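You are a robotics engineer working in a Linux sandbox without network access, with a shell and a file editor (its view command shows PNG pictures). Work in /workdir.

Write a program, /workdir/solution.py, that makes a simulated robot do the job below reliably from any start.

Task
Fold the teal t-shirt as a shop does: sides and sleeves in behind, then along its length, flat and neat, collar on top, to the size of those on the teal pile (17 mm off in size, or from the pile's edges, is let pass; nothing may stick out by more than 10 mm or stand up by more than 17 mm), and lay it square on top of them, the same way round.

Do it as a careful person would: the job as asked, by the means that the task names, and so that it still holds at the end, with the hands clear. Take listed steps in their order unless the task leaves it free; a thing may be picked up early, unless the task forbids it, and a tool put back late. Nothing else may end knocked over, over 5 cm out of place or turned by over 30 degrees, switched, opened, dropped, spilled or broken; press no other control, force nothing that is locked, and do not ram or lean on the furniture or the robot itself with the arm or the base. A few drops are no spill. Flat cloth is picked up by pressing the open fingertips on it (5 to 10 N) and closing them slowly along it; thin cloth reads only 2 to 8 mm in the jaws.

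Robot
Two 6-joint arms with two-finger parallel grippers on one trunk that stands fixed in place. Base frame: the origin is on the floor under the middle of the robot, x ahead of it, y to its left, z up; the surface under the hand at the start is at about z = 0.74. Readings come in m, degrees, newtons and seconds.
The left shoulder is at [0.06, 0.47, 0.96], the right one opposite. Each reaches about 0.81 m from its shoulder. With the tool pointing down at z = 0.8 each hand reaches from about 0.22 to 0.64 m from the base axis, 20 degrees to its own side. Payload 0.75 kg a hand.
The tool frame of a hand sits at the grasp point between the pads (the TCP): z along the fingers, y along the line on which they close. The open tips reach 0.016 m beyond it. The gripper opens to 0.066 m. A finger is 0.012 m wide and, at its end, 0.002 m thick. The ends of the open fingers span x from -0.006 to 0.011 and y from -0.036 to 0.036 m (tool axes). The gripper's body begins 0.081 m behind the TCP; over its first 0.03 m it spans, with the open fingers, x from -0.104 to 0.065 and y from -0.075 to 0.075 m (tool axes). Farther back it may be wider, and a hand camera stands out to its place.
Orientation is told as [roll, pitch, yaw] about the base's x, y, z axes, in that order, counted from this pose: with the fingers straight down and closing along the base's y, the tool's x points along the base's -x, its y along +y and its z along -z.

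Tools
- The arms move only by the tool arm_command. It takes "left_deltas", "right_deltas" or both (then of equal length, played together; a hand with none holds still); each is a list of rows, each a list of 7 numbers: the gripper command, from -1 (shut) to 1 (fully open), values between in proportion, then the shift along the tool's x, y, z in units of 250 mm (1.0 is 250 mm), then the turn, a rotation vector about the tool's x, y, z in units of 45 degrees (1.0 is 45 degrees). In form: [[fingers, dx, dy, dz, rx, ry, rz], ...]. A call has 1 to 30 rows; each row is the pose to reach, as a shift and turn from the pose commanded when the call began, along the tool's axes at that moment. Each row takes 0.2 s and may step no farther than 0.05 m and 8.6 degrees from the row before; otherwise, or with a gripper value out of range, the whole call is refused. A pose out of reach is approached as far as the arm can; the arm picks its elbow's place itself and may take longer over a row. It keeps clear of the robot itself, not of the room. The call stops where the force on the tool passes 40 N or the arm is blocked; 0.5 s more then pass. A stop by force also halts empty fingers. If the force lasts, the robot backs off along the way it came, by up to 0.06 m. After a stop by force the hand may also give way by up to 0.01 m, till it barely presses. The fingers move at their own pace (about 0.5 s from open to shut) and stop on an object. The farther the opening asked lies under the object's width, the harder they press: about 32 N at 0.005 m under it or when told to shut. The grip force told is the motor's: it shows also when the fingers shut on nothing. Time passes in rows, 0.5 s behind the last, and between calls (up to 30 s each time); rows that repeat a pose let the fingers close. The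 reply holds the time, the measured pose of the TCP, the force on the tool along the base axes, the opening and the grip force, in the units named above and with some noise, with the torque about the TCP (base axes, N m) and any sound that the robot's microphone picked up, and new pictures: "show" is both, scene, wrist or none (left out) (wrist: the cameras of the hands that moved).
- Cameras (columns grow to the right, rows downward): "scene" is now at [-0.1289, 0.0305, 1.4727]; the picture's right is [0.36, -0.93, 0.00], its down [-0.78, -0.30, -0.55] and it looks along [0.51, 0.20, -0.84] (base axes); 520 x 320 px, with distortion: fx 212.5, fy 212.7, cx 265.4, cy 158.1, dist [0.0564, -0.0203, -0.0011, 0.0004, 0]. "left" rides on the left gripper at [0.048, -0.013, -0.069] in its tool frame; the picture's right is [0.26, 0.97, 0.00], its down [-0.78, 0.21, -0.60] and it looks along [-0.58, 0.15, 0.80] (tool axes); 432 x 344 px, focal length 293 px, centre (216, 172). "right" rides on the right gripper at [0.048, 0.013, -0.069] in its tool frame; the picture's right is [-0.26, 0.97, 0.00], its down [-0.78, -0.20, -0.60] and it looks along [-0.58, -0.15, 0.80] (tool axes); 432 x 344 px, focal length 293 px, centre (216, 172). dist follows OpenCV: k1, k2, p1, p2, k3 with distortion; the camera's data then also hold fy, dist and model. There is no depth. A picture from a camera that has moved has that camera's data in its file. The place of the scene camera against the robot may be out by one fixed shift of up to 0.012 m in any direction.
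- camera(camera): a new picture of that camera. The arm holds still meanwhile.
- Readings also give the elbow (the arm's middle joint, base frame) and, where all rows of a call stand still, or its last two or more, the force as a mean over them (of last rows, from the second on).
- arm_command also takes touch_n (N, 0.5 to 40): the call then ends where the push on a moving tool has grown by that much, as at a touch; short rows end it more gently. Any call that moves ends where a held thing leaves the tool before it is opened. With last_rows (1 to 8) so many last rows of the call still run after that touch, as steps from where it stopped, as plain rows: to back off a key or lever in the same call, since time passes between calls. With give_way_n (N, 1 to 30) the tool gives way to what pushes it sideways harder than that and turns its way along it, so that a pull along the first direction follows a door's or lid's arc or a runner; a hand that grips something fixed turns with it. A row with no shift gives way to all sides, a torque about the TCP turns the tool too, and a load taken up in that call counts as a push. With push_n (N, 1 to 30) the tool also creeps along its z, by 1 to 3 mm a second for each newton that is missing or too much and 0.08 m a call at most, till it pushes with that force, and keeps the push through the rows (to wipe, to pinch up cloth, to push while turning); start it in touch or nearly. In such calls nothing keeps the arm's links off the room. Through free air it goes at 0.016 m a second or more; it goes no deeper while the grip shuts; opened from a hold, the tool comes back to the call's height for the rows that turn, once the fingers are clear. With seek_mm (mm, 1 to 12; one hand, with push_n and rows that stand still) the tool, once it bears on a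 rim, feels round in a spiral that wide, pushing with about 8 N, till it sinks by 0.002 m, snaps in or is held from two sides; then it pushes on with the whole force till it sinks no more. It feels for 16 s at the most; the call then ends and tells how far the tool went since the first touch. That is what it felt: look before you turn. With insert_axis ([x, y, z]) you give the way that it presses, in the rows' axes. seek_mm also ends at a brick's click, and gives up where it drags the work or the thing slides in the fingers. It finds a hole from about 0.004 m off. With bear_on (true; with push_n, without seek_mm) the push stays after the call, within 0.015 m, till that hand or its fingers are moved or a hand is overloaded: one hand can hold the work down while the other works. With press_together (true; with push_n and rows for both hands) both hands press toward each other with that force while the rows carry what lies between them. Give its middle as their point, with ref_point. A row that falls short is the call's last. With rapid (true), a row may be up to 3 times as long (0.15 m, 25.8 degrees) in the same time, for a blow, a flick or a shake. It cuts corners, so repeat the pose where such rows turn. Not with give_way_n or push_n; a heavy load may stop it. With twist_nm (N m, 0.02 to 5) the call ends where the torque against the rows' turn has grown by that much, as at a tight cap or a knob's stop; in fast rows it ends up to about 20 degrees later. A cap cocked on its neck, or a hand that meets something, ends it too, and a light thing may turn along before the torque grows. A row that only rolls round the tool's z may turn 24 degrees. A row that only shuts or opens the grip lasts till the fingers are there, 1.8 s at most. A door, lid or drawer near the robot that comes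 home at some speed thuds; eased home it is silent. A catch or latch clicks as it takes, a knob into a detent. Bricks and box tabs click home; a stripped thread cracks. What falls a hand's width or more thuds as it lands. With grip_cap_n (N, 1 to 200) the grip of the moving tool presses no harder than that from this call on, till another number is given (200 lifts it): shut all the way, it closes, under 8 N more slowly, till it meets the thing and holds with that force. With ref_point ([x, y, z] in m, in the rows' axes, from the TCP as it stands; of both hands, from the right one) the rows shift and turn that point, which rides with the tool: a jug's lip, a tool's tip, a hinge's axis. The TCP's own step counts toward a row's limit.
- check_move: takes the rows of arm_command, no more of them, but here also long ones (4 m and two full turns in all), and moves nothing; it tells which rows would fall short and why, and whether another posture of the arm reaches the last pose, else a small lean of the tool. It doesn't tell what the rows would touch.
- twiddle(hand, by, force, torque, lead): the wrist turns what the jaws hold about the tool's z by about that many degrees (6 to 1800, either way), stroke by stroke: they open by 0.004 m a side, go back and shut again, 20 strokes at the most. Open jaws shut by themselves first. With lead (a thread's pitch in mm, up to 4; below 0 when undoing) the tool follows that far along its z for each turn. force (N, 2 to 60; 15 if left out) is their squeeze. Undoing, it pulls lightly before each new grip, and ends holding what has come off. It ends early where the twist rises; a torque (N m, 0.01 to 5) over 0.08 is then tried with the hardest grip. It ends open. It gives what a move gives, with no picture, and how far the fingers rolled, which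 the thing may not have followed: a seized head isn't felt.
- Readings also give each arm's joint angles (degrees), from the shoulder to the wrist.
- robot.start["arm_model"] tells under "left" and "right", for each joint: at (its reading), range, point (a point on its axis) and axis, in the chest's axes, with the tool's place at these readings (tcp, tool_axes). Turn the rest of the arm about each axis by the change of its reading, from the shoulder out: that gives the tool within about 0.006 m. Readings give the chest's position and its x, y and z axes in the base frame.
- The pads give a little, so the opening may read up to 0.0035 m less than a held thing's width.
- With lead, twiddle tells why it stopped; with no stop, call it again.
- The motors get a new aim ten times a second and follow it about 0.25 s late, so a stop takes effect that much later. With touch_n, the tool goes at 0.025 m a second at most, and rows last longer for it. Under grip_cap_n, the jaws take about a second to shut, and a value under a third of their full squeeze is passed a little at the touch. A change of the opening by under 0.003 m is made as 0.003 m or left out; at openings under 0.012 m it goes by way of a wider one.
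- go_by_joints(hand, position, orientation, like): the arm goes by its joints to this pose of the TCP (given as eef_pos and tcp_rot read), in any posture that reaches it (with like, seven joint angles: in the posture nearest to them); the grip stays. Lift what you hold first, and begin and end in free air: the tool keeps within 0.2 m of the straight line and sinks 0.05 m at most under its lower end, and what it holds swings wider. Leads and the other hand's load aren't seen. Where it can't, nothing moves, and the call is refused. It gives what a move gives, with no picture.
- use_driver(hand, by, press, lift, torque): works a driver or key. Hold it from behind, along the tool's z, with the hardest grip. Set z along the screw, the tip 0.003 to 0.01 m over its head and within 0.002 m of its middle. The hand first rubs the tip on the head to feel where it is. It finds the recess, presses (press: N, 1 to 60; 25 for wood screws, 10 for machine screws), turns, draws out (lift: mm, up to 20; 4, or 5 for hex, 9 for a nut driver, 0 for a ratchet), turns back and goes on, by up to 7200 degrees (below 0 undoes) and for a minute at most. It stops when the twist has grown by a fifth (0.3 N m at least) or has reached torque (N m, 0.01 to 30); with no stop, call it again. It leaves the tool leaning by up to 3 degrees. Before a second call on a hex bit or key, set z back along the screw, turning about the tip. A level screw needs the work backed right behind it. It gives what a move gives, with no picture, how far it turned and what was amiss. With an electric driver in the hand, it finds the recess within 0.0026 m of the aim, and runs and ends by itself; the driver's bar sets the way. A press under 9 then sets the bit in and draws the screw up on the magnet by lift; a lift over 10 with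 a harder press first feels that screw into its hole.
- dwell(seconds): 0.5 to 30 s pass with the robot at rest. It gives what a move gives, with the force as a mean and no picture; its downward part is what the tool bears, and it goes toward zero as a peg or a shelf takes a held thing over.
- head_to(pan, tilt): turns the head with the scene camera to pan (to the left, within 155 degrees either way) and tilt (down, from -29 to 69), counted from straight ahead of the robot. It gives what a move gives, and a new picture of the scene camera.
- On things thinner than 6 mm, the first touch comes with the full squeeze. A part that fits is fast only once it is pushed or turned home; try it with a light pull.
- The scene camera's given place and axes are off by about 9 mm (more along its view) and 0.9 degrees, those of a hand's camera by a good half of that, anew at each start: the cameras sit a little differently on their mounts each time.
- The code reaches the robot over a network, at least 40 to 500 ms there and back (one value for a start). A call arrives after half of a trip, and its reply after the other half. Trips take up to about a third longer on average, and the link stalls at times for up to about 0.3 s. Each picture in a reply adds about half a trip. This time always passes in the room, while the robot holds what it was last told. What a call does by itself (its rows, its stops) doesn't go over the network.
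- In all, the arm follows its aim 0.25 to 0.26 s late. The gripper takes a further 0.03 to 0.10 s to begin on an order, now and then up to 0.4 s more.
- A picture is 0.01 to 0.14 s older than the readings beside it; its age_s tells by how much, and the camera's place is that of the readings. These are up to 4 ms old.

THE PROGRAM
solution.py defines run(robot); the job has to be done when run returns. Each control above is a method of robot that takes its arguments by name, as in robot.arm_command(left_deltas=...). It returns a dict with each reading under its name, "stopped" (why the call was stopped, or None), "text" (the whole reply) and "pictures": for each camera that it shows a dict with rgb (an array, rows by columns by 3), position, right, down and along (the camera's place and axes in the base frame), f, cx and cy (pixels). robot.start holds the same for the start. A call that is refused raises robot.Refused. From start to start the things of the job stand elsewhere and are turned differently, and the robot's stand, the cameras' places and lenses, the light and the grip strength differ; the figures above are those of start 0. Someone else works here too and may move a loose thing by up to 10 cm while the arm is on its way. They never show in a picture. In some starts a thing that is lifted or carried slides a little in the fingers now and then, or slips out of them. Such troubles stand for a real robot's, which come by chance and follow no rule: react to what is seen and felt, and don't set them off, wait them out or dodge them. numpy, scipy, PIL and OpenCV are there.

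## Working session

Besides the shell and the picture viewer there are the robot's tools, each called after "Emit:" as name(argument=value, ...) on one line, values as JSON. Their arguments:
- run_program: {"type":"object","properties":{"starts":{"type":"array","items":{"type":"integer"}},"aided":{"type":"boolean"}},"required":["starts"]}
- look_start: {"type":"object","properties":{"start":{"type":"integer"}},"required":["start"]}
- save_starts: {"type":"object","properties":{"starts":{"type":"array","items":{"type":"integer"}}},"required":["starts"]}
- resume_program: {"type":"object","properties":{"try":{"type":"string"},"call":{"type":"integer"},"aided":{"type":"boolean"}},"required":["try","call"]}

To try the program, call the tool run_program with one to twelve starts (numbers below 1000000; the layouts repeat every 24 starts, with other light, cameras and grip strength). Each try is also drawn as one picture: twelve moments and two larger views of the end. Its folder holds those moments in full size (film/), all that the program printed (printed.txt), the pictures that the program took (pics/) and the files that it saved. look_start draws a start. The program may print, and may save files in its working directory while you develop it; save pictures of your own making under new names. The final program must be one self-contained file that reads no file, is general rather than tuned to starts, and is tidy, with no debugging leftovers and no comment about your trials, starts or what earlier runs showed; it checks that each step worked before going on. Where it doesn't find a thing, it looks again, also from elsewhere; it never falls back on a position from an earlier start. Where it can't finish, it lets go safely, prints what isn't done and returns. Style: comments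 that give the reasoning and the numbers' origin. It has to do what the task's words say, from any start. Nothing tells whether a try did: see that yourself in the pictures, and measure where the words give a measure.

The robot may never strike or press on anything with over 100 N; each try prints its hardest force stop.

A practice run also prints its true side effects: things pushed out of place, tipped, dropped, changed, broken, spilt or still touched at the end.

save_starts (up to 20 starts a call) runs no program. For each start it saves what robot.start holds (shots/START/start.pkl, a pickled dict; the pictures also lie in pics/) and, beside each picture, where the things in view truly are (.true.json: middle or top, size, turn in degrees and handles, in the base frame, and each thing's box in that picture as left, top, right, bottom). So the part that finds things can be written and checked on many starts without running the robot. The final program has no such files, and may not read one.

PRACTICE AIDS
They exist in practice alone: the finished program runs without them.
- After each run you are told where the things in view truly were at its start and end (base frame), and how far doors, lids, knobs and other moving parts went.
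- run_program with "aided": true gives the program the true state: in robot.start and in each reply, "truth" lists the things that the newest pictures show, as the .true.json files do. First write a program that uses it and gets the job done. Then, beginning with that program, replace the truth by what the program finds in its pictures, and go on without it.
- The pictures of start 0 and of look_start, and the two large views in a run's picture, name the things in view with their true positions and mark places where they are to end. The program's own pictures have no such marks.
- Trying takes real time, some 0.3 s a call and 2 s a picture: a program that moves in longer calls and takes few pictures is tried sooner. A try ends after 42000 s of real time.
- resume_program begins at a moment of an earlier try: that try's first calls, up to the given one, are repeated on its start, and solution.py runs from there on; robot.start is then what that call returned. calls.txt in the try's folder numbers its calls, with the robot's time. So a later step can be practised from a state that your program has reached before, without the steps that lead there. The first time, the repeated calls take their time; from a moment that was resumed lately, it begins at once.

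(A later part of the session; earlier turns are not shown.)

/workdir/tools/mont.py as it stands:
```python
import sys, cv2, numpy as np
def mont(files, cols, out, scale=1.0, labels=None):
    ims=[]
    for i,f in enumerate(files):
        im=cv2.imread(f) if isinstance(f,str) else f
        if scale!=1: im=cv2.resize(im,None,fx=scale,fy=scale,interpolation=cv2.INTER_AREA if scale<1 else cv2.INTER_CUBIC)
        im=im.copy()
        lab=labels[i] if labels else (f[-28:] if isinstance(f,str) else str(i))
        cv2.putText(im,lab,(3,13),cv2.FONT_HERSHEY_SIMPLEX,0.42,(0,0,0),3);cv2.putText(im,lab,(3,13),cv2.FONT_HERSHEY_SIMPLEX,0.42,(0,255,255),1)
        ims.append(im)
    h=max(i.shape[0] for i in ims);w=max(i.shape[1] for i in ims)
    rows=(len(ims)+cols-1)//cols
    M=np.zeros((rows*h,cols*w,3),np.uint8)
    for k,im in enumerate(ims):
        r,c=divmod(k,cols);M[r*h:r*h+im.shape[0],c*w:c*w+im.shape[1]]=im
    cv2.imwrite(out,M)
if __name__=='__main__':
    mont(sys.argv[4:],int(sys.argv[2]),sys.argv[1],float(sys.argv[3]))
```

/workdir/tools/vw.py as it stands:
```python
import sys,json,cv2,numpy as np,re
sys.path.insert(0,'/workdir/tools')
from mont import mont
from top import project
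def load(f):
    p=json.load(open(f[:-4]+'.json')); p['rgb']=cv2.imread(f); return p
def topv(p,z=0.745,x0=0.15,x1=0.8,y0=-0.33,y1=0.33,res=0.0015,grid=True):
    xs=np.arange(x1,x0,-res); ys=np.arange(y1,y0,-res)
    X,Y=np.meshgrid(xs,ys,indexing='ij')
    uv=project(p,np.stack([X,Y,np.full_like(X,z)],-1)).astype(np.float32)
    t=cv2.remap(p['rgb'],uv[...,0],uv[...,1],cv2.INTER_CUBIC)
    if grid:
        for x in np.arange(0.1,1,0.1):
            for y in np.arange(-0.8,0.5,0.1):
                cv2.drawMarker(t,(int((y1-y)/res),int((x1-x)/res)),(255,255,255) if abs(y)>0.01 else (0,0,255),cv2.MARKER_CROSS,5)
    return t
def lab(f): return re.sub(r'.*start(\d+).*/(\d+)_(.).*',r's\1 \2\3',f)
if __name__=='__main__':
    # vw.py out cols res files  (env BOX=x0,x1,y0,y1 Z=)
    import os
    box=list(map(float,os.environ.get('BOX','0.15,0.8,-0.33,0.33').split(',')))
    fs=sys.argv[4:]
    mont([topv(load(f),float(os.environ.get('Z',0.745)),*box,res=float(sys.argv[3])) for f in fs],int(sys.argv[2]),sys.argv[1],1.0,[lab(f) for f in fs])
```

```bash
cd /workdir; cat src/c_job.py
```

```text
# ---------------------------------------------------------------- the job

PILE_WIDTH, PILE_LENGTH, PILE_HEIGHT = 0.189, 0.229, 0.062
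HALF_BODY, SHIRT_LENGTH = 0.1625, 0.44

# A corner to pinch: where the scene camera sees it, the direction in which it is the outermost bit,
# the way from it to the middle of the grip, the direction of the outer finger, how the hand stands,
# the height of its outline, the most that the jaws may read, and whether it is a rounded right angle.
Corner = namedtuple('Corner', 'place outward inset outer yaw pitch roll opening height thickest rounded',
                    defaults=[0.0, 0.0, 0.04, 0.004, 0.02, False])


class Frame(namedtuple('Frame', 'origin along')):
    """A level frame; `across` points to the left of `along`."""

    @property
    def across(self):
        return left_of(self.along)

    def at(self, along, across):
        return self.origin + along * self.along + across * self.across

    def of(self, points):
        return (np.asarray(points)[..., :2] - self.origin) @ np.column_stack([self.along, self.across])

    def turn_to(self, other):
        return wrap(heading(other.along) - heading(self.along))

    def toward(self, other, share):
        return Frame(self.origin + (other.origin - self.origin) * share,
                     direction(heading(self.along) + self.turn_to(other) * share))


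# Where both hands reach the pile's near edge, and also a folded shirt that lies beyond it.
BENCH = Frame(np.array([0.345, 0.0]), direction(3))


def print_frame(view, outline, height):
    """The frame of a folded shirt, toward its collar, by its print; None without one.

    On the pile's shirts the hills cover 55 cm2 and lie 50 mm behind the middle. They taper toward
    the collar, and their long axis is 1.9 degrees off the shirt's width.
    """
    hills = white_print(view, outline, height)
    if not 900 < len(hills) < 2000:
        return None
    middle = hills.mean(0)
    up = np.linalg.svd(hills - middle, full_matrices=False)[2][1]
    along = direction(heading(up * np.sign(np.sum(((hills - middle) @ up) ** 3))) + 1.9)
    return Frame(middle + 0.05 * along, along)


class Job:
    def __init__(self, robot):
        self.robot = robot
        self.arms = Arms(robot)
        self.correction = {camera: np.zeros(6) for camera in ('scene', *HANDS)}
        self.pile = None

    # ---- looking

    def view(self, camera):
        return View(self.arms.reading['pictures'][camera], self.correction[camera])

    def look_down(self, place, height):
        """The right hand's view from 0.38 m straight above; the hand is turned round, as its camera looks ahead."""
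        axes = pitched(bearing('right', place) - 150, -37)
        camera = axes @ np.array([0.048, 0.013, -0.069 - TIP])
        station = {'right': Pose(over(place, height + 0.38) - camera, axes, OPEN)}
        self.arms.move(station, station, show='wrist')
        return self.view('right')

    def stand_back(self, *before, hands=HANDS):
        """Takes the hands up and aside, where they hide neither the shirt nor the pile."""
        aside = {h: Pose(np.array([0.3, 0.45 * SIDE[h], 1.12]), pitched(-20 * SIDE[h], 25), OPEN) for h in hands}
        self.arms.move(*before, aside, show='scene')

    def shirt(self, height=0.005):
        """The shirt's outline in the newest scene picture."""
        pile = np.array([over(self.pile.at(a * (PILE_LENGTH / 2 + 0.02), b * (PILE_WIDTH / 2 + 0.02)), z)
                         for a in (-1, 1) for b in (-1, 1) for z in (0, PILE_HEIGHT)])
        patches = self.view('scene').patches(grid_round((0.56, -0.2), (0.36, 0.65), 0.002), height, pile)
        if not patches or area(patches[0]) < 0.008:
            raise Trouble('the shirt is not in view')
        return patches[0]

    def calibrate(self):
        """Finds how the cameras sit, by showing them the shut fingertips at places all over the table."""
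        self.stand_back()
        self.arms.reading = self.robot.head_to(pan=-15, tilt=47)
        empty = self.view('scene')
        tips, pixels, close_ups = [], [], {hand: [] for hand in HANDS}
        for places in (((0.27, 0.22), (0.27, -0.15)), ((0.42, 0.2), (0.45, -0.2)), ((0.58, 0.15), (0.6, -0.2)),
                       ((0.55, 0.03), (0.66, -0.42)), ((0.27, 0.05), (0.6, -0.6))):
            station = {h: reaching(h, over(place, 0.12), pitched(-70 * SIDE[h], 30), gap=0.0)
                       for h, place in zip(HANDS, places)}
            self.arms.move(station, station, show='both')
            for hand in HANDS:
                close_ups[hand].append(self.arms.reading['pictures'][hand])
                pixel = fingertip_pixel(self.view('scene'), empty, self.arms.pose(hand))
                if pixel is not None:
                    tips.append(visible_tip(self.arms.pose(hand)))
                    pixels.append(pixel)
        if tips:
            self.correction['scene'] = scene_correction(empty.picture, np.array(tips), np.array(pixels))
        for hand in HANDS:
            self.correction[hand] = wrist_correction(close_ups[hand], self.arms.pose(hand))
        self.stand_back()

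    def find_pile(self, near=None, height=PILE_HEIGHT - 0.003):
        """The pile is the teal patch with the white print on top; of two, the one nearer to its last place."""
        view = self.view('scene')
        frames = [print_frame(view, outline, height)
                  for outline in view.patches(grid_round((0.5, -0.2), (0.36, 0.65), 0.002), PILE_HEIGHT) if area(outline) > 0.015]
        frames = [frame for frame in frames if frame]
        if not frames:
            raise Trouble('the pile is not in view')
        self.pile = min(frames, key=lambda frame: np.linalg.norm(frame.origin - (near or self.pile or frames[0]).origin))

    # ---- gripping

    def grip_axes(self, hand, corner, place, roll):
        return leaned(level(hand, over(place, 0.002), corner.yaw, abs(corner.pitch)), corner.outer, roll)

    def corner_close_up(self, hand, corner):
        """The corner as the hand's own camera sees it, or None."""
        window = 0.05 if corner.rounded else 0.035
        patches = self.view(hand).patches(grid_round(corner.place, 0.07, 0.001), corner.height)
        near = [p[np.linalg.norm(p - corner.place, axis=1) < window] for p in patches]
        if not any(len(p) for p in near):
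            return None
        near = np.concatenate(near)
        if corner.rounded:
            sides = [direction(heading(corner.outward) + turn) for turn in (-45, 45)]
            found = sum((near @ side).max() * side for side in sides)
        else:
            found = farthest(near, corner.outward)
        return found if np.linalg.norm(found - corner.place) < window - 0.004 else None

    def pinch(self, corners, hover=0.035, via=()):
        """Pinches corners off the table, {hand: Corner}; a hand that misses aims anew."""
        arms = self.arms
        corners = dict(corners)
        for attempt, extra_roll in enumerate((0, 4, -3, 7)):
            axes = {h: self.grip_axes(h, c, c.place + c.inset, c.roll + extra_roll) for h, c in corners.items()}

            def above(height, gap=None):
                return {h: Pose(over(c.place + c.inset, height), axes[h], gap) for h, c in corners.items()}
            arms.move(*([*via, above(hover + 0.04, OPEN)] if attempt == 0 else []), above(hover + 0.007, OPEN), show='wrist')
            for hand, corner in corners.items():
                found = self.corner_close_up(hand, corner)
                if found is None:
                    raise Trouble('a corner is not where it was seen')
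                corners[hand] = corner._replace(place=found)
            # The soft joints trail their aim by millimetres: take that out on the way down, twice.
            for height in (0.024, 0.011):
                station = {}
                for hand, corner in corners.items():
                    trail = (arms.tip(hand) - arms.aim[hand].tip)[:2]
                    lead = axes[hand][:2, 2] * 0.008
                    station[hand] = Pose(over(corner.place + corner.inset - lead - 0.9 * trail, height), axes[hand], corner.opening)
                arms.move(station, show='wrist' if height < 0.02 else 'none')
            # Press, then close along the table; a hair's shift in each row keeps it to its 0.2 s.
            closing = [{h: Pose(p.tip + 0.0006 * (i % 2 == 0) * p.axes[:, 0], p.axes, share * p.gap) for h, p in station.items()}
                       for i, share in enumerate((0.6, 0.2, 0, 0, 0))]
            arms.move(*[station] * 3, *closing, push_n=min(5 + 2 * attempt, 8), show='both')
            for hand, corner in list(corners.items()):
                if not arms.holds(hand):
                    corners[hand] = corner._replace(inset=corner.inset - 0.003 * corner.outer)
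                elif arms.reading[hand + '_finger_gap'] > corner.thickest and attempt < 2:
                    corners[hand] = corner._replace(inset=corner.inset + 0.004 * corner.outer)
                else:
                    del corners[hand]
            if not corners:
                return
            arms.move({h: Pose(arms.aim[h].tip + 0.012 * UP, arms.aim[h].axes, 0.02) for h in corners})
        raise Trouble('the cloth does not come into the fingers')

    def carry(self, *stations, **options):
        """Moves with cloth in the hands and checks that it is still there."""
        done = self.arms.move(*stations, **options)
        if not all(self.arms.holds(hand) for hand in stations[0]):
            raise Trouble('the cloth slipped out of the fingers')
        if not done:
            raise Trouble('a move was cut short')

    def let_go(self, sweep=np.zeros(2), hands=HANDS):
        """Opens a little, brushes the pinched end flat in the direction of sweep, and stands back."""
        held = {hand: self.arms.aim[hand] for hand in hands}
        self.stand_back(*({h: reaching(h, p.tip + np.append(sweep * share, rise), p.axes, gap=gap) for h, p in held.items()}
                          for share, rise, gap in ((0, 0.001, 0.012), (0.5, 0.002, 0.025), (1, 0.004, None),
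                                                   (1, 0.07, None), (1, 0.14, None))), hands=hands)

    # ---- the steps

    def spread(self, ways=(140, -100)):
        """Lifts the heap by its outermost bits, shakes it out and draws it onto the table."""
        heap = self.shirt(0.01)
        corners = {}
        for hand, outward in zip(HANDS, map(direction, ways)):
            place = farthest(heap, outward)
            inward = unit(heap.mean(0) - place)
            yaw = bearing(hand, place)
            corners[hand] = Corner(place, outward, 0.018 * inward, -inward, yaw, pitch=14, opening=0.055)
        self.pinch(corners, hover=0.06)

        def apart(x, half, height, pitch, yaw=50, y=0.0, turn=0):
            return {h: reaching(h, over((x, y) + SIDE[h] * half * direction(90 + turn), height),
                                pitched(turn - SIDE[h] * yaw, pitch)) for h in HANDS}
        off = {h: Pose(self.arms.tip(h) + [0, 0.01 * SIDE[h], 0.09], self.arms.aim[h].axes) for h in HANDS}
        self.carry(off, apart(0.458, 0.18, 0.42, 50), apart(0.458, 0.216, 0.42, 50))
        shakes = [apart(0.458, 0.206, 0.5, 50), apart(0.458, 0.186, 0.36, 50)] * 2
        self.carry(*shakes, apart(0.458, 0.206, 0.42, 50), apart(0.458, 0.216, 0.42, 50), step=0.149, turn=25, rapid=True)
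        self.carry(apart(0.635, 0.214, 0.33, 58, 35, 0.012, -12), apart(0.393, 0.218, 0.055, 20, 50, 0.063, -12),
                   apart(0.315, 0.219, 0.017, 15, 50, 0.08, -12))
        self.let_go()

    def lay_crosswise(self):
        """Hangs the shirt by one side's cuff and hem corner and draws it face down across the table."""
        outline = self.shirt()
        hem_left, hem_right = farthest(outline, direction(28)), farthest(outline, direction(-52))
        if abs(np.linalg.norm(hem_left - hem_right) - 2 * HALF_BODY) > 0.03:
            raise Trouble('the shirt did not come open')
        leftward = unit(hem_left - hem_right)
        ahead = -left_of(leftward)
        outward = unit(farthest(outline, -leftward) - (hem_right - 0.22 * ahead + 0.05 * leftward))
        cuff = farthest(outline, outward)
        self.pinch({'left': Corner(cuff, outward, -P['cuff'] * outward, outward, bearing('left', cuff), pitch=14,
                                   opening=0.034, thickest=0.0045),
                    'right': Corner(hem_right, unit(ahead - leftward), 0.007 * leftward - 0.014 * ahead, -leftward, 20)},
                   via=[{'left': reaching('left', over((0.30, 0.0), 0.16), pitched(-60), 15),
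                         'right': reaching('right', over((0.52, -0.2), 0.16), pitched(25), 15)}])

        def hanging(x, height, lean=0, hem_ahead=0.0, hem_lower=0.083, twist=0):
            half = math.sqrt(P['span'] ** 2 - hem_lower ** 2) / 2
            return {'left': reaching('left', over((x, 0.01 + half), height), pitched(twist - 75), lean),
                    'right': reaching('right', over((x + hem_ahead, 0.01 - half), height - hem_lower), pitched(-60), lean)}
        off = {h: Pose(self.arms.tip(h) + 0.055 * UP, self.arms.aim[h].axes) for h in HANDS}
        rising = {'left': reaching('left', over((0.31, 0.03), 0.24), pitched(-66), 25),
                  'right': reaching('right', over((0.56, -0.14), 0.18), pitched(0), 25)}
        self.carry(off, rising, hanging(0.46, 0.40, 25, 0.03), hanging(0.50, 0.52, 45), step=0.045, show='scene')
        # A twist of the cuff lets the shoulders swing open where they still lie over the back.
        self.carry(hanging(0.50, 0.52, 45, twist=80), hanging(0.50, 0.52, 45), show='scene')
        self.carry(hanging(0.70, 0.51, 60), hanging(0.70, 0.47, 60), step=0.04, show='scene')
        self.carry(hanging(0.48, 0.33, 25, 0.015, 0.08), hanging(0.25, 0.19, 0, 0.025, 0.072), step=0.04, show='scene')

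    def fold_near_side(self):
        """Lays the side that still hangs from the hands over onto the shirt's back."""
        middle = (self.arms.tip('left') + self.arms.tip('right'))[:2] / 2
        point, normal = edge(self.shirt(), np.array([1.0, 0.0]), middle + [0.22, -0.06], 0.08)
        frame = Frame(point - HALF_BODY * normal, -left_of(normal))
        along = frame.of(middle)[0]
        fold, cuff, hem = 0.097, 0.225, 0.142

        def sides(at_cuff, at_hem):
            return {'left': reaching('left', over(frame.at(along - 0.1575, at_cuff[0]), at_cuff[1]), pitched(-90)),
                    'right': reaching('right', over(frame.at(along + 0.1575, at_hem[0]), at_hem[1]), pitched(-80))}
        self.carry(sides((-fold - 0.02, cuff - fold), (-fold - 0.005, hem - fold + 0.005)),
                   sides((-fold + 0.04, 0.8 * (cuff - fold)), (-fold + 0.015, hem - fold)),
                   sides((cuff - 2 * fold, 0.016), (hem - 2 * fold, 0.014)), step=0.03, show='both')
        self.let_go(0.012 * frame.across)

    def press(self, stations, push, step):
        """Presses the fingertips on the shirt and slides them through the stations; the table is slippery."""
        def raised(station):
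            return {h: p._replace(tip=p.tip + 0.09 * UP) for h, p in station.items()}
        self.arms.move(raised(stations[0]), stations[0])
        done = self.arms.move(*[stations[0]] * 4, *stations[1:], step=step, push_n=push, show='both')
        self.stand_back(raised({h: self.arms.aim[h] for h in stations[0]}), hands=tuple(stations[0]))
        return done

    def body_frame(self, outline):
        """The frame of the crosswise shirt, from its far side seam, with the origin at the collar; and its length."""
        hem = farthest(outline, direction(-45))
        point, normal = edge(outline, np.array([1.0, 0.0]), hem + [0, 0.11], 0.09)
        frame = Frame(point - HALF_BODY * normal, -left_of(normal))
        ends = frame.of(outline)[:, 0]
        return Frame(frame.at(ends.min(), 0), frame.along), np.ptp(ends)

    def smooth(self):
        """Pulls out the pleat that hanging leaves at the armpit, and brings the far sleeve within reach."""
        frame, length = self.body_frame(self.shirt())
        goal = Frame(np.array([0.345, 0.255]), direction(-90))

        def pressed(frame, length):
            return {'left': Pose(over(frame.at(0.055, 0.01), 0.014), pitched(-50), 0.0),
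                    'right': Pose(over(frame.at(length - 0.06, 0.01), 0.014), pitched(50), 0.0)}
        self.press([pressed(frame, length), pressed(goal, SHIRT_LENGTH + P['pull'])], 6, 0.015)

    def near_fold_frame(self):
        outline = self.shirt()
        middle = (outline.min(0) + outline.max(0)) / 2
        point, normal = edge(outline, np.array([-1.0, 0.0]), middle, 0.18)
        return outline, Frame(point - normal * PILE_WIDTH / 2, left_of(normal))

    def fold_far_side(self):
        """Folds the far side and its sleeve in, so that a strip as wide as the pile is left."""
        outline, frame = self.near_fold_frame()
        along, across = frame.along, frame.across
        to_cuff, to_hem = unit(across - 0.35 * along), unit(across + along)
        hem_part = outline[frame.of(outline)[:, 0] > 0.1]
        yaw = heading(along)
        self.pinch({'left': Corner(farthest(outline, to_cuff), to_cuff, 0.012 * along - 0.016 * across, across, yaw + 22, roll=2),
                    'right': Corner(farthest(hem_part, to_hem), to_hem, -0.007 * across - 0.014 * along, across, yaw, roll=2)})
        _, frame = self.near_fold_frame()
        (cuff_along, cuff), (hem_along, hem) = (frame.of(self.arms.tip(hand)) for hand in HANDS)
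        fold = PILE_WIDTH / 2 - 0.002

        def sides(at_cuff, at_hem, twist):
            return {'left': reaching('left', over(frame.at(cuff_along, at_cuff[0]), at_cuff[1]), pitched(yaw + twist)),
                    'right': reaching('right', over(frame.at(hem_along, at_hem[0]), at_hem[1]), pitched(yaw))}
        self.carry(sides((cuff - 0.04, 0.05), (hem, 0.006), 15), sides((2 * hem - cuff - 0.01, 0.07), (hem - 0.01, 0.025), 0),
                   sides((2 * fold - cuff + 0.05, 0.055), (2 * fold - hem + 0.04, 0.042), -10),
                   sides((2 * fold - cuff, 0.02), (2 * fold - hem, 0.014), -15), step=0.03, show='both')
        self.let_go(-0.012 * frame.across)

    def rectangle(self, along, reach, height=0.006):
        """The folded shirt's frame, length and width; along is roughly its long direction."""
        outline = self.shirt(height)
        middle = outline.mean(0)
        (left, left_normal), (right, right_normal) = (edge(outline, side * left_of(along), middle, reach) for side in (1, -1))
        frame = Frame((left + right) / 2, -left_of(unit(left_normal - right_normal)))
        ends = frame.of(outline)[:, 0]
        return (Frame(frame.at((ends.min() + ends.max()) / 2, 0), frame.along), np.ptp(ends),
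                (left - right) @ frame.across)

    def fold_length(self):
        """Lays the collar end over onto the hem."""
        frame, length, width = self.rectangle(direction(-10), 0.17)
        outline = self.shirt()
        yaw = heading(frame.along)
        corners = {}
        for hand in HANDS:
            outward = unit(SIDE[hand] * frame.across - frame.along)
            corners[hand] = Corner(farthest(outline, outward), outward, 0.006 * frame.along - 0.02 * SIDE[hand] * frame.across,
                                   -frame.along, yaw + 90 * SIDE[hand], pitch=-12, roll=4)
        self.pinch(corners)
        grips = {hand: frame.of(self.arms.tip(hand)) for hand in HANDS}
        start = np.mean([grip[0] for grip in grips.values()])

        def collar(along, height, lean=0):
            return {h: reaching(h, over(frame.at(along + grips[h][0] - start, grips[h][1]), height),
                                leaned(pitched(yaw + 90 * SIDE[h], -12), frame.along, lean)) for h in HANDS}
        self.carry(collar(start, 0.08), collar(start - 0.04, 0.24), step=0.035, show='both')
        end = frame.of(edge(self.shirt(), frame.along, frame.at(0.0, 0), 0.05)[0])[0] - P['short']
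        self.carry(collar(end - 0.2, 0.23), collar(end - 0.09, 0.11, 10), collar(end, 0.03, 20), step=0.035, show='both')
        self.let_go(0.025 * frame.along)

    def slide(self, way, spots, height, push):
        """Presses the shut fingers on spots {hand: (along, across)} of a thing and slides it through the frames of way."""
        frames = [a.toward(b, share) for a, b in zip(way, way[1:]) for share in np.arange(0, 1, 0.2)] + [way[-1]]
        lean = 18 * (len(spots) - 1)        # two hands lean apart
        return self.press([{h: reaching(h, over(frame.at(*spot), height), pitched(heading(frame.along) / 2), lean, 0.0)
                            for h, spot in spots.items()} for frame in frames], push, 0.025)

    def stage(self, along):
        """Slides the folded shirt out of the way, with its crease toward the robot."""
        frame, _, _ = self.rectangle(along, 0.07, 0.012)
        goal = Frame(BENCH.at(0.275, 0), BENCH.along)
        self.slide([frame, goal], {'left': (-0.045, 0.055), 'right': (-0.045, -0.055)}, 0.03, 4)

    def fetch_pile(self):
        """Slides the pile behind the folded shirt, where both hands reach it."""
        halt = Frame(np.array([0.365, -0.17]), self.pile.along)
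        self.slide([self.pile, halt], {'right': (0, 0)}, PILE_HEIGHT + 0.012, 10)
        self.find_pile(halt)
        shirt = print_frame(self.view('scene'), self.shirt(0.015), 0.018)
        say('SHIRT', short(shirt), 'PILE', short(self.pile))
        goal = BENCH
        turned = Frame(self.pile.toward(goal, 0.4).origin, goal.along)
        self.slide([self.pile, turned, goal], {'left': (0, 0.06), 'right': (0, -0.06)}, PILE_HEIGHT + 0.012, 6)
        self.find_pile(goal)

    def tow_onto_pile(self):
        """Takes the folded shirt by both ends of its crease and tows it onto the pile."""
        arms, pile = self.arms, self.pile
        shirt = print_frame(self.view('scene'), self.shirt(0.015), 0.018)
        if shirt is None:
            raise Trouble('the print is not on top of the folded shirt')
        say('SHIRT', short(shirt), 'PILE', short(self.pile))

        def crease_ends(frame, height):
            return {h: Corner(frame.at(-0.115, 0.09 * SIDE[h]), unit(SIDE[h] * frame.across - frame.along),
                              P['bite'] * frame.along - 0.02 * SIDE[h] * frame.across, -frame.along,
                              heading(frame.along) + 90 * SIDE[h], pitch=-12, roll=2, opening=0.045, height=height, rounded=True)
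                    for h in HANDS}

        def holding(frame, half, height, lean=0):
            return {h: reaching(h, over(frame.at(0, half * SIDE[h]), height),
                                leaned(pitched(heading(frame.along) + 90 * SIDE[h], -12), -frame.along, lean)) for h in HANDS}
        # The pile's corners are looked at from where the hands will let go, so the arms' own errors cancel.
        edge_ = Frame(pile.at(-0.11, 0), pile.along)
        arms.move(holding(edge_, 0.12, 0.22), *[holding(edge_, 0.075, 0.125)] * 2, show='wrist')
        ends = [self.corner_close_up(hand, corner) for hand, corner in crease_ends(pile, 0.052).items()]
        if any(end is None for end in ends):
            raise Trouble('the pile is not where it was seen')
        goal = Frame((ends[0] + ends[1]) / 2, pile.along)
        corners = crease_ends(shirt, 0.015)
        self.pinch(corners, hover=0.075, via=[holding(Frame(shirt.at(-0.12, 0), shirt.along), 0.075, 0.14)])
        left, right = (arms.tip(hand)[:2] for hand in HANDS)
        start, half = Frame((left + right) / 2, -left_of(unit(left - right))), np.linalg.norm(left - right) / 2

        def at(along, height, lean=0):
            return holding(Frame(goal.at(along, 0), goal.along), half, height, lean)
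        self.carry(holding(start, half, 0.07), at(0.255, 0.13), at(0.19, P['high'], 10), step=0.025, show='both')
        tell(self, 'edge')
        self.carry(at(0.09, P['high'], 20), step=0.025, show='both')
        tell(self, 'mid')
        self.carry(at(0.03, 0.12, P['lean']), at(P['end'], 0.085, P['lean']), step=0.02, show='both')
        tell(self, 'down')
        self.let_go(-0.012 * goal.along)
```

```bash
cd /workdir; cat src/z_dev.py; echo ------; cat exp/h2.py; echo ------; cat exp/g1.py; echo -----; cat exp/h1.py; echo ----; cat tools/pics.py; cat tools/core.py
```

```text
# ======================= development harness (not part of the final program)
import inspect, pickle, time, os
LOGF = open('log.txt', 'w')
def say(*a): print(*[np.round(x, 4).tolist() if isinstance(x, np.ndarray) else x for x in a], file=LOGF, flush=True)
def things(r):
    t = r.get('truth'); return (t['things'] if isinstance(t, dict) else t) or []
def true_shirt(r):
    t = [x for x in things(r) if x['name'] == 'teal t-shirt']; return t[0] if t else None
def variant(batch):
    for k in range(100):
        try: os.close(os.open(f'/tmp/variant_{batch}_{k}', os.O_CREAT | os.O_EXCL)); return k
        except FileExistsError: pass
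class Tap:
    def __init__(s, robot):
        s.r = robot; s.start = robot.start; s.Refused = robot.Refused; s.t0 = time.time(); s.log = [('start', dict(robot.start), None)]; s.notes = []
    def __getattr__(s, name):
        def call(**kw):
            f = inspect.currentframe().f_back; names = []; arms = None
            while f and f.f_code.co_name not in ('run', 'core_run'):
                if f.f_code.co_name == 'move': arms = f.f_locals.get('self'); rows = f.f_locals['rows']; last = f.f_locals['last']
                elif not f.f_code.co_name.startswith(('<', 'wrapped')): names.append(f.f_code.co_name)
                f = f.f_back
            r = getattr(s.r, name)(**kw)
            hs = [h for h in HANDS if h + '_deltas' in kw]
            tag = '.'.join(names[::-1]) + ('!' if 'push_n' in kw else '') + ' ' + ('both' if len(hs) == 2 else hs[0] if hs else name)
            s.log.append((tag, dict(r), {h: tuple(rows[h][last]) for h in hs} if arms else None))
            say(f"[{len(s.log)-1}] {tag} t={r.get('time_s')} real={time.time()-s.t0:.0f}", r.get('stopped') or '', [l for l in r['text'].split('\n') if 'reach' in l or 'sound' in l] or '')
            for h in hs:
                R = tool_axes(r[h + '_tcp_rot']); tip = np.array(r[h + '_eef_pos']) + TIP * R[:, 2]
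                m = min(slack(h, p.tip, p.axes) for p in rows[h][1:])
                say('    ', h, 'tip', tip, r[h + '_tcp_rot'], 'err', np.round(1000 * (tip - rows[h][last].tip)).astype(int), 'F', r[h + '_contact_force'], 'gap', r[h + '_finger_gap'], f'!!slack {m:.3f}' if m < -0.002 else '')
            t = true_shirt(r)
            if t: say('     shirt', t['own_corners'], t['neck'], t['top_z'])
            return r
        return call
    def save(s): pickle.dump(s.log, open('log.pkl', 'wb'))

import glob
def resumed(robot,run):
    for d in glob.glob(f'/workdir/runs/{run}_start*'):
        if f"t={robot.start['time_s']} " not in open(d+'/log.txt').read(): continue
        for i,(t,r,c) in enumerate(pickle.load(open(d+'/log.pkl','rb'))):
            if r['time_s']==robot.start['time_s'] and np.allclose(r['left_eef_pos'],robot.start['left_eef_pos'],atol=0.0006) and np.allclose(r['right_eef_pos'],robot.start['right_eef_pos'],atol=0.0006):
                j=Job(robot); j.correction,p=pickle.load(open(d+'/state.pkl','rb')); j.pile=Frame(*p)
                pickle.dump((j.correction,tuple(j.pile)),open('state.pkl','wb'))
                if c: j.arms.aim.update({h:Pose(*p) for h,p in c.items()})
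                j.arms.reading=r
                return j,int(d.split('start')[-1]),t
def tell(j,tag=''):
    r=j.arms.reading; T=true_shirt(r); p=[x for x in things(r) if x['name'].startswith('fold') and x['centre'][2]>0.785]
    if T and p:
        f=Frame(np.array(p[0]['centre'][:2]),direction(p[0]['yaw']+90)); c=np.array(T['corners'])
        say('TELL',tag,p[0]['centre'],p[0]['yaw'],np.round(1000*np.c_[f.of(c),c[:,2]-0.802]).astype(int).tolist(),T['top_z'])
def _spy(name):
    f=getattr(Job,name)
    def wrapped(self,*a,**k):
        r=f(self,*a,**k); say('  >',name,*[x for x in a if isinstance(x,str)],*([a[1].place] if name=='corner_close_up' else []),'->',short(r)); return r
    setattr(Job,name,wrapped)
def short(r):
    if isinstance(r,Frame): return f"F({r.origin[0]:.3f},{r.origin[1]:.3f},{heading(r.along):.1f})"
    if isinstance(r,tuple): return ' '.join(short(x) for x in r)
    return str(np.round(r,4)) if isinstance(r,(float,np.ndarray)) else str(r)
for n in ('corner_close_up','rectangle','body_frame'): _spy(n)
def run(robot):
    t=Tap(robot)
    try: job(t)
    except Trouble as e: say('TROUBLE',e); print('TROUBLE',e)
    finally: t.save()
------
P=dict(bite=0.008,high=0.16,lean=25,end=0.005)
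def slabs(j,tag):
    S=sorted([x for x in things(j.arms.reading) if x['name'].startswith('fold')],key=lambda x:-x['centre'][2])
    say('SLABS',tag,[(x['centre'][0],x['centre'][1],x['yaw']+90) for x in S])
def job(robot):
    j,s,t=resumed(robot,'024'); k=variant('h2'); say('variant',k,s,t); arms=j.arms
    j.find_pile(); home=j.pile
    j.stage(direction(0)); j.fetch_pile(); slabs(j,'fetched')
    j.tow_onto_pile(); tell(j,'laid'); j.look_down(j.pile.origin,0.03); j.stand_back(); slabs(j,'laid')
    g=Frame(j.pile.at(0,-0.06),direction(-15))
    j.slide([j.pile,g],{'left':(0,0.055),'right':(0,-0.055)},0.09,8); tell(j,'turned'); slabs(j,'turned')
    j.find_pile(g,0.08); j.look_down(j.pile.origin,0.03); j.stand_back()
    j.slide([j.pile,Frame(home.origin,j.pile.along)],{'right':(0,0)},0.09,14); tell(j,'home'); slabs(j,'home')
    j.find_pile(home,0.08); j.look_down(j.pile.origin,0.03)
------
P=dict(span=0.33,cuff=0.006,pull=0.025,short=0.0,pre=-20)
def job(robot):
    k=variant('g1')
    if k%2: P.update(span=0.315)
    say('variant',k,P)
    j=Job(robot); robot.job=j
    j.calibrate(); j.find_pile()
    pickle.dump((j.correction,tuple(j.pile)),open('state.pkl','wb'))
    j.spread()
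    try: j.lay_crosswise()
    except Trouble as e:
        if 'come open' not in str(e): raise
        say('AGAIN'); j.spread((90,-90)); j.lay_crosswise()
    j.fold_near_side(); j.smooth()
    if j.body_frame(j.shirt())[1]<0.43: j.smooth()
    j.fold_far_side(); j.turn_strip(); j.fold_length()
    j.look_down(j.pile.origin,0.06); j.stand_back()
    j.stage(); j.tow_onto_pile(); tell(j,'laid'); j.look_down(j.pile.origin,0.06); j.stand_back(); tell(j,'end')
-----
P={}
def slabs(j):
    return sorted([x for x in things(j.arms.reading) if x['name'].startswith('fold')],key=lambda x:-x['centre'][2])
def show(j,tag,exp=None):
    S=slabs(j); say('SLABS',tag,[(x['centre'][0],x['centre'][1],x['yaw']+90) for x in S],'exp',exp and short(exp))
    return Frame(np.array(S[0]['centre'][:2]),direction(S[0]['yaw']+90))
def shove(j,pile,way,turn,lean,offset=None,gap=OPEN):
    s=np.sign(way); h='right'
    e=np.clip(0.012*math.radians(turn)/way,-0.07,0.07) if offset is None else offset
    def at(t,clear=0.0,z=0.01):
        a=heading(pile.along)+turn*t; chord=way*t*np.sinc(turn*t/360)
        f=Frame(pile.origin+chord*direction(heading(pile.along)+90+turn*t/2),direction(a))
        return f,{h:reaching(h,over(f.at(e,-s*(PILE_WIDTH/2+0.006+clear)),z),pitched(a-90,-s*lean),gap=gap)}
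    j.arms.move(at(0,0.03,0.15)[1],at(0,0.03,0.02)[1])
    j.arms.move(at(0,0.02)[1],*[at(t)[1] for t in np.linspace(0,1,7)],at(1)[1],step=0.02,turn=5,show='scene')
    j.arms.move(at(1,0.03,0.015)[1],at(1,0.04,0.16)[1],show='scene')
    return at(1)[0]
def job(robot):
    k=variant('h1'); lean=[20,5,30][k%3]; say('variant',k,lean)
    j=Job(robot); j.stand_back(); j.arms.reading=robot.head_to(pan=-25,tilt=47)
    p=show(j,'start')
    p=show(j,'straight',shove(j,p,0.10,0,lean))
    t=40 if heading(p.along)<0 else -40
    p=show(j,'turn',shove(j,p,0.09,t,lean))
    p=show(j,'turnback',shove(j,p,-0.09,-t,lean))
    p=show(j,'back',shove(j,p,-0.10,0,lean))
    def pressed(f): return {'right':Pose(over(f.origin,0.075),level('right',over(f.origin,0.06),heading(f.along)-90),OPEN)}
    g=Frame(p.at(0,0.08),direction(heading(p.along)+20))
    j.press([pressed(p),pressed(g)],[15,8][k%2],0.015); show(j,'top',g)
----
# pics.py out cols scale run cam tagregex[:k] [starts]   -> montage of pictures in log.pkl; cam 'top' = rectified scene
import sys,pickle,re,glob,os,cv2,numpy as np
sys.path.insert(0,'/workdir/tools')
from mont import mont
from vw import topv
out,cols,scale,run=sys.argv[1],int(sys.argv[2]),float(sys.argv[3]),sys.argv[4]
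specs=sys.argv[5].split(',')
ds=sorted(glob.glob(f'/workdir/runs/{run}_start*'),key=lambda d:int(d.split('start')[-1]))
if len(sys.argv)>6: ds=[f'/workdir/runs/{run}_start{s}' for s in sys.argv[6].split(',')]
box=list(map(float,os.environ.get('BOX','0.18,0.72,-0.29,0.29').split(',')))
crop=os.environ.get('CROP')
ims=[];labs=[]
for d in ds:
    try: L=pickle.load(open(d+'/log.pkl','rb'))
    except Exception as e: continue
    v=open(d+'/log.txt').readline().split()[1:2]
    for sp in specs:
        cam,tag,*k=sp.split(':')
        c={'top':'scene','s':'scene','l':'left','r':'right','tl':'left','tr':'right'}[cam]
        hits=[(t,r['pictures'][c]) for t,r,_ in L if re.search(tag,t) and c in (r.get('pictures') or {})]
        if k:
            try: hits=[hits[int(k[0])]]
            except IndexError: hits=[]
        if not hits and len(specs)>1 and ims: ims.append(np.zeros_like(ims[-1])); labs.append('')
        for t,p in hits:
            p=dict(p); p['rgb']=np.ascontiguousarray(p['rgb'][...,::-1])
            if cam[0]=='t': im=topv(p,float(os.environ.get('Z',0.745)),*box,res=0.002/scale)
            else:
                im=p['rgb']
                if crop: x0,y0,x1,y1=map(int,crop.split(',')); im=im[y0:y1,x0:x1]
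                im=cv2.resize(im,None,fx=scale,fy=scale,interpolation=cv2.INTER_AREA if scale<1 else cv2.INTER_CUBIC)
            ims.append(im); labs.append(f"s{d.split('start')[-1]} v{''.join(v)} {t}")
mont(ims,cols,out,1.0,labs)
import glob,pickle,numpy as np,cv2,sys
sys.path.insert(0,'/workdir/tools')
from mont import mont
for f in sorted(glob.glob('/workdir/src/[a-y]_*.py')): exec(compile(open(f).read(),f,'exec'))
def logs(run,starts=None):
    for d in sorted(glob.glob(f'/workdir/runs/{run}_start*'),key=lambda d:int(d.split('start')[-1])):
        s=int(d.split('start')[-1])
        if starts and s not in starts: continue
        try: yield s,pickle.load(open(d+'/log.pkl','rb'))
        except FileNotFoundError: pass
def things(r):
    t = r.get('truth'); return (t['things'] if isinstance(t, dict) else t) or []
def true_shirt(r):
    t = [x for x in things(r) if x['name'] == 'teal t-shirt']; return t[0] if t else None
def true_pile(L):
    for _,r,_ in L:
        for x in things(r):
            if x['name'].startswith('folded') and x['centre'][2]>0.785: return x
def pose_of(r,h):
    R=tool_axes(r[h+'_tcp_rot']); return Pose(np.array(r[h+'_eef_pos'])+TIP*R[:,2],R)
np.set_printoptions(precision=4,suppress=True,linewidth=200)
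```

```bash
cd /workdir; ls runs | tail -30; ls runs/034_start0; cat runs/034_start0/log.txt; cat runs/034_start0/printed.txt | tail -30
```

```text
024_start6
024_start7
024_start8
024_start9
025_start7
026_start0
027_start12
028_start0
028_start1
028_start10
028_start12
028_start13
028_start15
028_start2
028_start4
028_start6
028_start7
028_start8
028_start9
029_start0
030_start0
031_start0
032_start0
033_start15
033_start2
033_start4
033_start5
033_start8
033_start9
034_start0
calls.txt
film
film.png
log.pkl
log.txt
pics
printed.txt
solution.py
state.pkl
variant 0 0 job.stand_back both
  > rectangle -> F(0.432,-0.013,-3.8) 0.2255 0.1895
[1] job.stage.slide.press both t=162.1 real=3  
     left tip [0.3974, 0.0468, 0.7758] [-14.0, -12.2, -0.3] err [6, 2, 6] F [0.2, -0.9, 0.5] gap 0.0 
     right tip [0.3875, -0.0636, 0.7757] [14.4, -11.3, -3.3] err [4, 1, 6] F [0.3, 0.5, 0.9] gap 0.0 
     shirt [[0.522, 0.033, 0.757], [0.503, -0.057, 0.748], [0.453, 0.006, 0.762], [0.453, 0.027, 0.75]] [0.527, -0.021, 0.742] 0.779
[2] job.stage.slide.press! both t=165.9 real=36  
     left tip [0.5766, 0.0617, 0.7517] [-11.8, -13.7, 3.3] err [5, -5, -18] F [-2.4, 2.5, 2.7] gap 0.0 
     right tip [0.5848, -0.0391, 0.7517] [15.2, -18.8, -1.5] err [7, 4, -18] F [0.2, 0.6, 2.4] gap 0.0 
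     shirt [[0.671, 0.052, 0.757], [0.658, -0.038, 0.748], [0.606, 0.022, 0.762], [0.602, 0.042, 0.75]] [0.679, 0.0, 0.742] 0.778
[3] job.stage.slide.press.stand_back both t=170.2 real=60  
     left tip [0.2968, 0.4526, 1.1077] [-0.7, -25.1, -19.3] err [-3, 3, -12] F [-1.2, -0.6, -1.2] gap 0.0658 
     right tip [0.2988, -0.4523, 1.1113] [0.9, -24.5, 19.3] err [-1, -2, -9] F [-0.9, 0.7, -1.2] gap 0.0658 
     shirt [[0.671, 0.052, 0.757], [0.659, -0.038, 0.748], [0.606, 0.022, 0.762], [0.603, 0.042, 0.75]] [0.681, 0.0, 0.742] 0.778
[4] job.fetch_pile.slide.press right t=172.9 real=61  
     right tip [0.4514, -0.3911, 0.8182] [0.6, -0.3, -1.3] err [2, 0, 4] F [0.2, 0.4, 0.8] gap 0.0 
     shirt [[0.671, 0.052, 0.757], [0.659, -0.038, 0.748], [0.606, 0.022, 0.762], [0.603, 0.042, 0.75]] [0.681, 0.0, 0.742] 0.778
[5] job.fetch_pile.slide.press! right t=176.6 real=68  
     right tip [0.3748, -0.1796, 0.796] [0.4, -1.0, -2.2] err [10, -10, -18] F [1.6, -4.5, 10.2] gap 0.0 
     shirt [[0.671, 0.052, 0.757], [0.659, -0.038, 0.748], [0.606, 0.022, 0.762], [0.603, 0.042, 0.75]] [0.681, 0.0, 0.742] 0.778
[6] job.fetch_pile.slide.press.stand_back right t=179.8 real=74  
     right tip [0.2973, -0.4417, 1.1086] [1.0, -23.5, 20.1] err [-3, 8, -11] F [-0.3, 0.0, -1.4] gap 0.0655 
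     shirt [[0.671, 0.052, 0.757], [0.659, -0.038, 0.748], [0.606, 0.022, 0.762], [0.603, 0.042, 0.75]] [0.681, 0.0, 0.742] 0.778
SHIRT F(0.607,0.011,1.0) PILE F(0.378,-0.196,-3.1)
[7] job.fetch_pile.slide.press both t=184.2 real=77  
     left tip [0.3871, -0.1313, 0.8131] [-22.7, -13.3, 1.0] err [6, 4, -1] F [0.0, -0.1, -0.1] gap 0.0 !!slack -0.007
     right tip [0.3695, -0.2464, 0.8112] [10.6, -14.0, -1.9] err [-6, 9, -3] F [0.6, -0.2, 1.0] gap 0.0 
     shirt [[0.671, 0.052, 0.757], [0.659, -0.038, 0.748], [0.606, 0.022, 0.762], [0.603, 0.042, 0.75]] [0.681, 0.0, 0.742] 0.778
[8] job.fetch_pile.slide.press! both t=187.9 real=95  
     left tip [0.351, 0.0333, 0.7968] [-18.2, -11.6, 2.9] err [9, -27, -17] F [1.7, -7.3, 10.3] gap 0.0 
     right tip [0.3394, -0.0566, 0.7997] [13.7, -9.9, 0.9] err [-9, 3, -14] F [-0.9, -3.6, 2.6] gap 0.0 
     shirt [[0.671, 0.052, 0.757], [0.659, -0.038, 0.748], [0.606, 0.022, 0.762], [0.603, 0.042, 0.75]] [0.681, 0.0, 0.742] 0.778
[9] job.fetch_pile.slide.press.stand_back both t=191.7 real=102  
     left tip [0.3027, 0.4532, 1.1149] [1.1, -22.2, -19.7] err [3, 3, -5] F [0.2, -0.3, -1.5] gap 0.066 
     right tip [0.2978, -0.4488, 1.1104] [1.7, -24.6, 19.1] err [-2, 1, -10] F [-0.4, -0.3, -0.8] gap 0.0658 
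     shirt [[0.671, 0.052, 0.757], [0.659, -0.038, 0.748], [0.606, 0.022, 0.762], [0.603, 0.042, 0.75]] [0.681, 0.0, 0.742] 0.778
SLABS fetched []
SHIRT F(0.607,0.010,0.9) PILE F(0.346,-0.022,2.2)
[10] job.tow_onto_pile both t=196.3 real=105  
     left tip [0.2363, 0.0682, 0.8504] [1.2, 8.6, 92.8] err [3, 19, -15] F [-0.6, 3.0, -0.3] gap 0.066 
     right tip [0.2397, -0.1001, 0.8643] [0.3, 12.0, -87.2] err [1, 1, -1] F [0.5, -0.9, 0.4] gap 0.0658 
     shirt [[0.671, 0.052, 0.757], [0.659, -0.038, 0.748], [0.606, 0.022, 0.762], [0.603, 0.042, 0.75]] [0.681, 0.0, 0.742] 0.778
  > corner_close_up left [0.2274, 0.0639] -> [0.2335 0.048 ]
  > corner_close_up right [0.2341, -0.1159] -> [ 0.237  -0.1157]
[11] job.tow_onto_pile.pinch both t=199.3 real=107  
     left tip [0.4978, 0.0958, 0.8069] [-0.6, 9.5, 91.3] err [-1, 17, -15] F [0.1, -0.5, 0.1] gap 0.066 
     right tip [0.5016, -0.0552, 0.8251] [2.0, 12.6, -88.9] err [1, 6, 3] F [0.3, 1.1, 0.1] gap 0.0658 
     shirt [[0.671, 0.052, 0.757], [0.659, -0.038, 0.748], [0.606, 0.022, 0.762], [0.603, 0.042, 0.75]] [0.681, 0.0, 0.742] 0.778
  > corner_close_up left [0.4901, 0.0986] -> [0.4734 0.0954]
  > corner_close_up right [0.4931, -0.0814] -> None
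TROUBLE a corner is not where it was seen
TROUBLE a corner is not where it was seen
```

```bash
cd /workdir; python tools/pics.py v/a.png 3 1.0 034 's:slide.press!:0,s:slide.press!:2,s:stand_back:2,l:tow_onto_pile both:0,r:tow_onto_pile both:0,top:stand_back:2,l:pinch:0,r:pinch:0'
```

```text
(no output)
```

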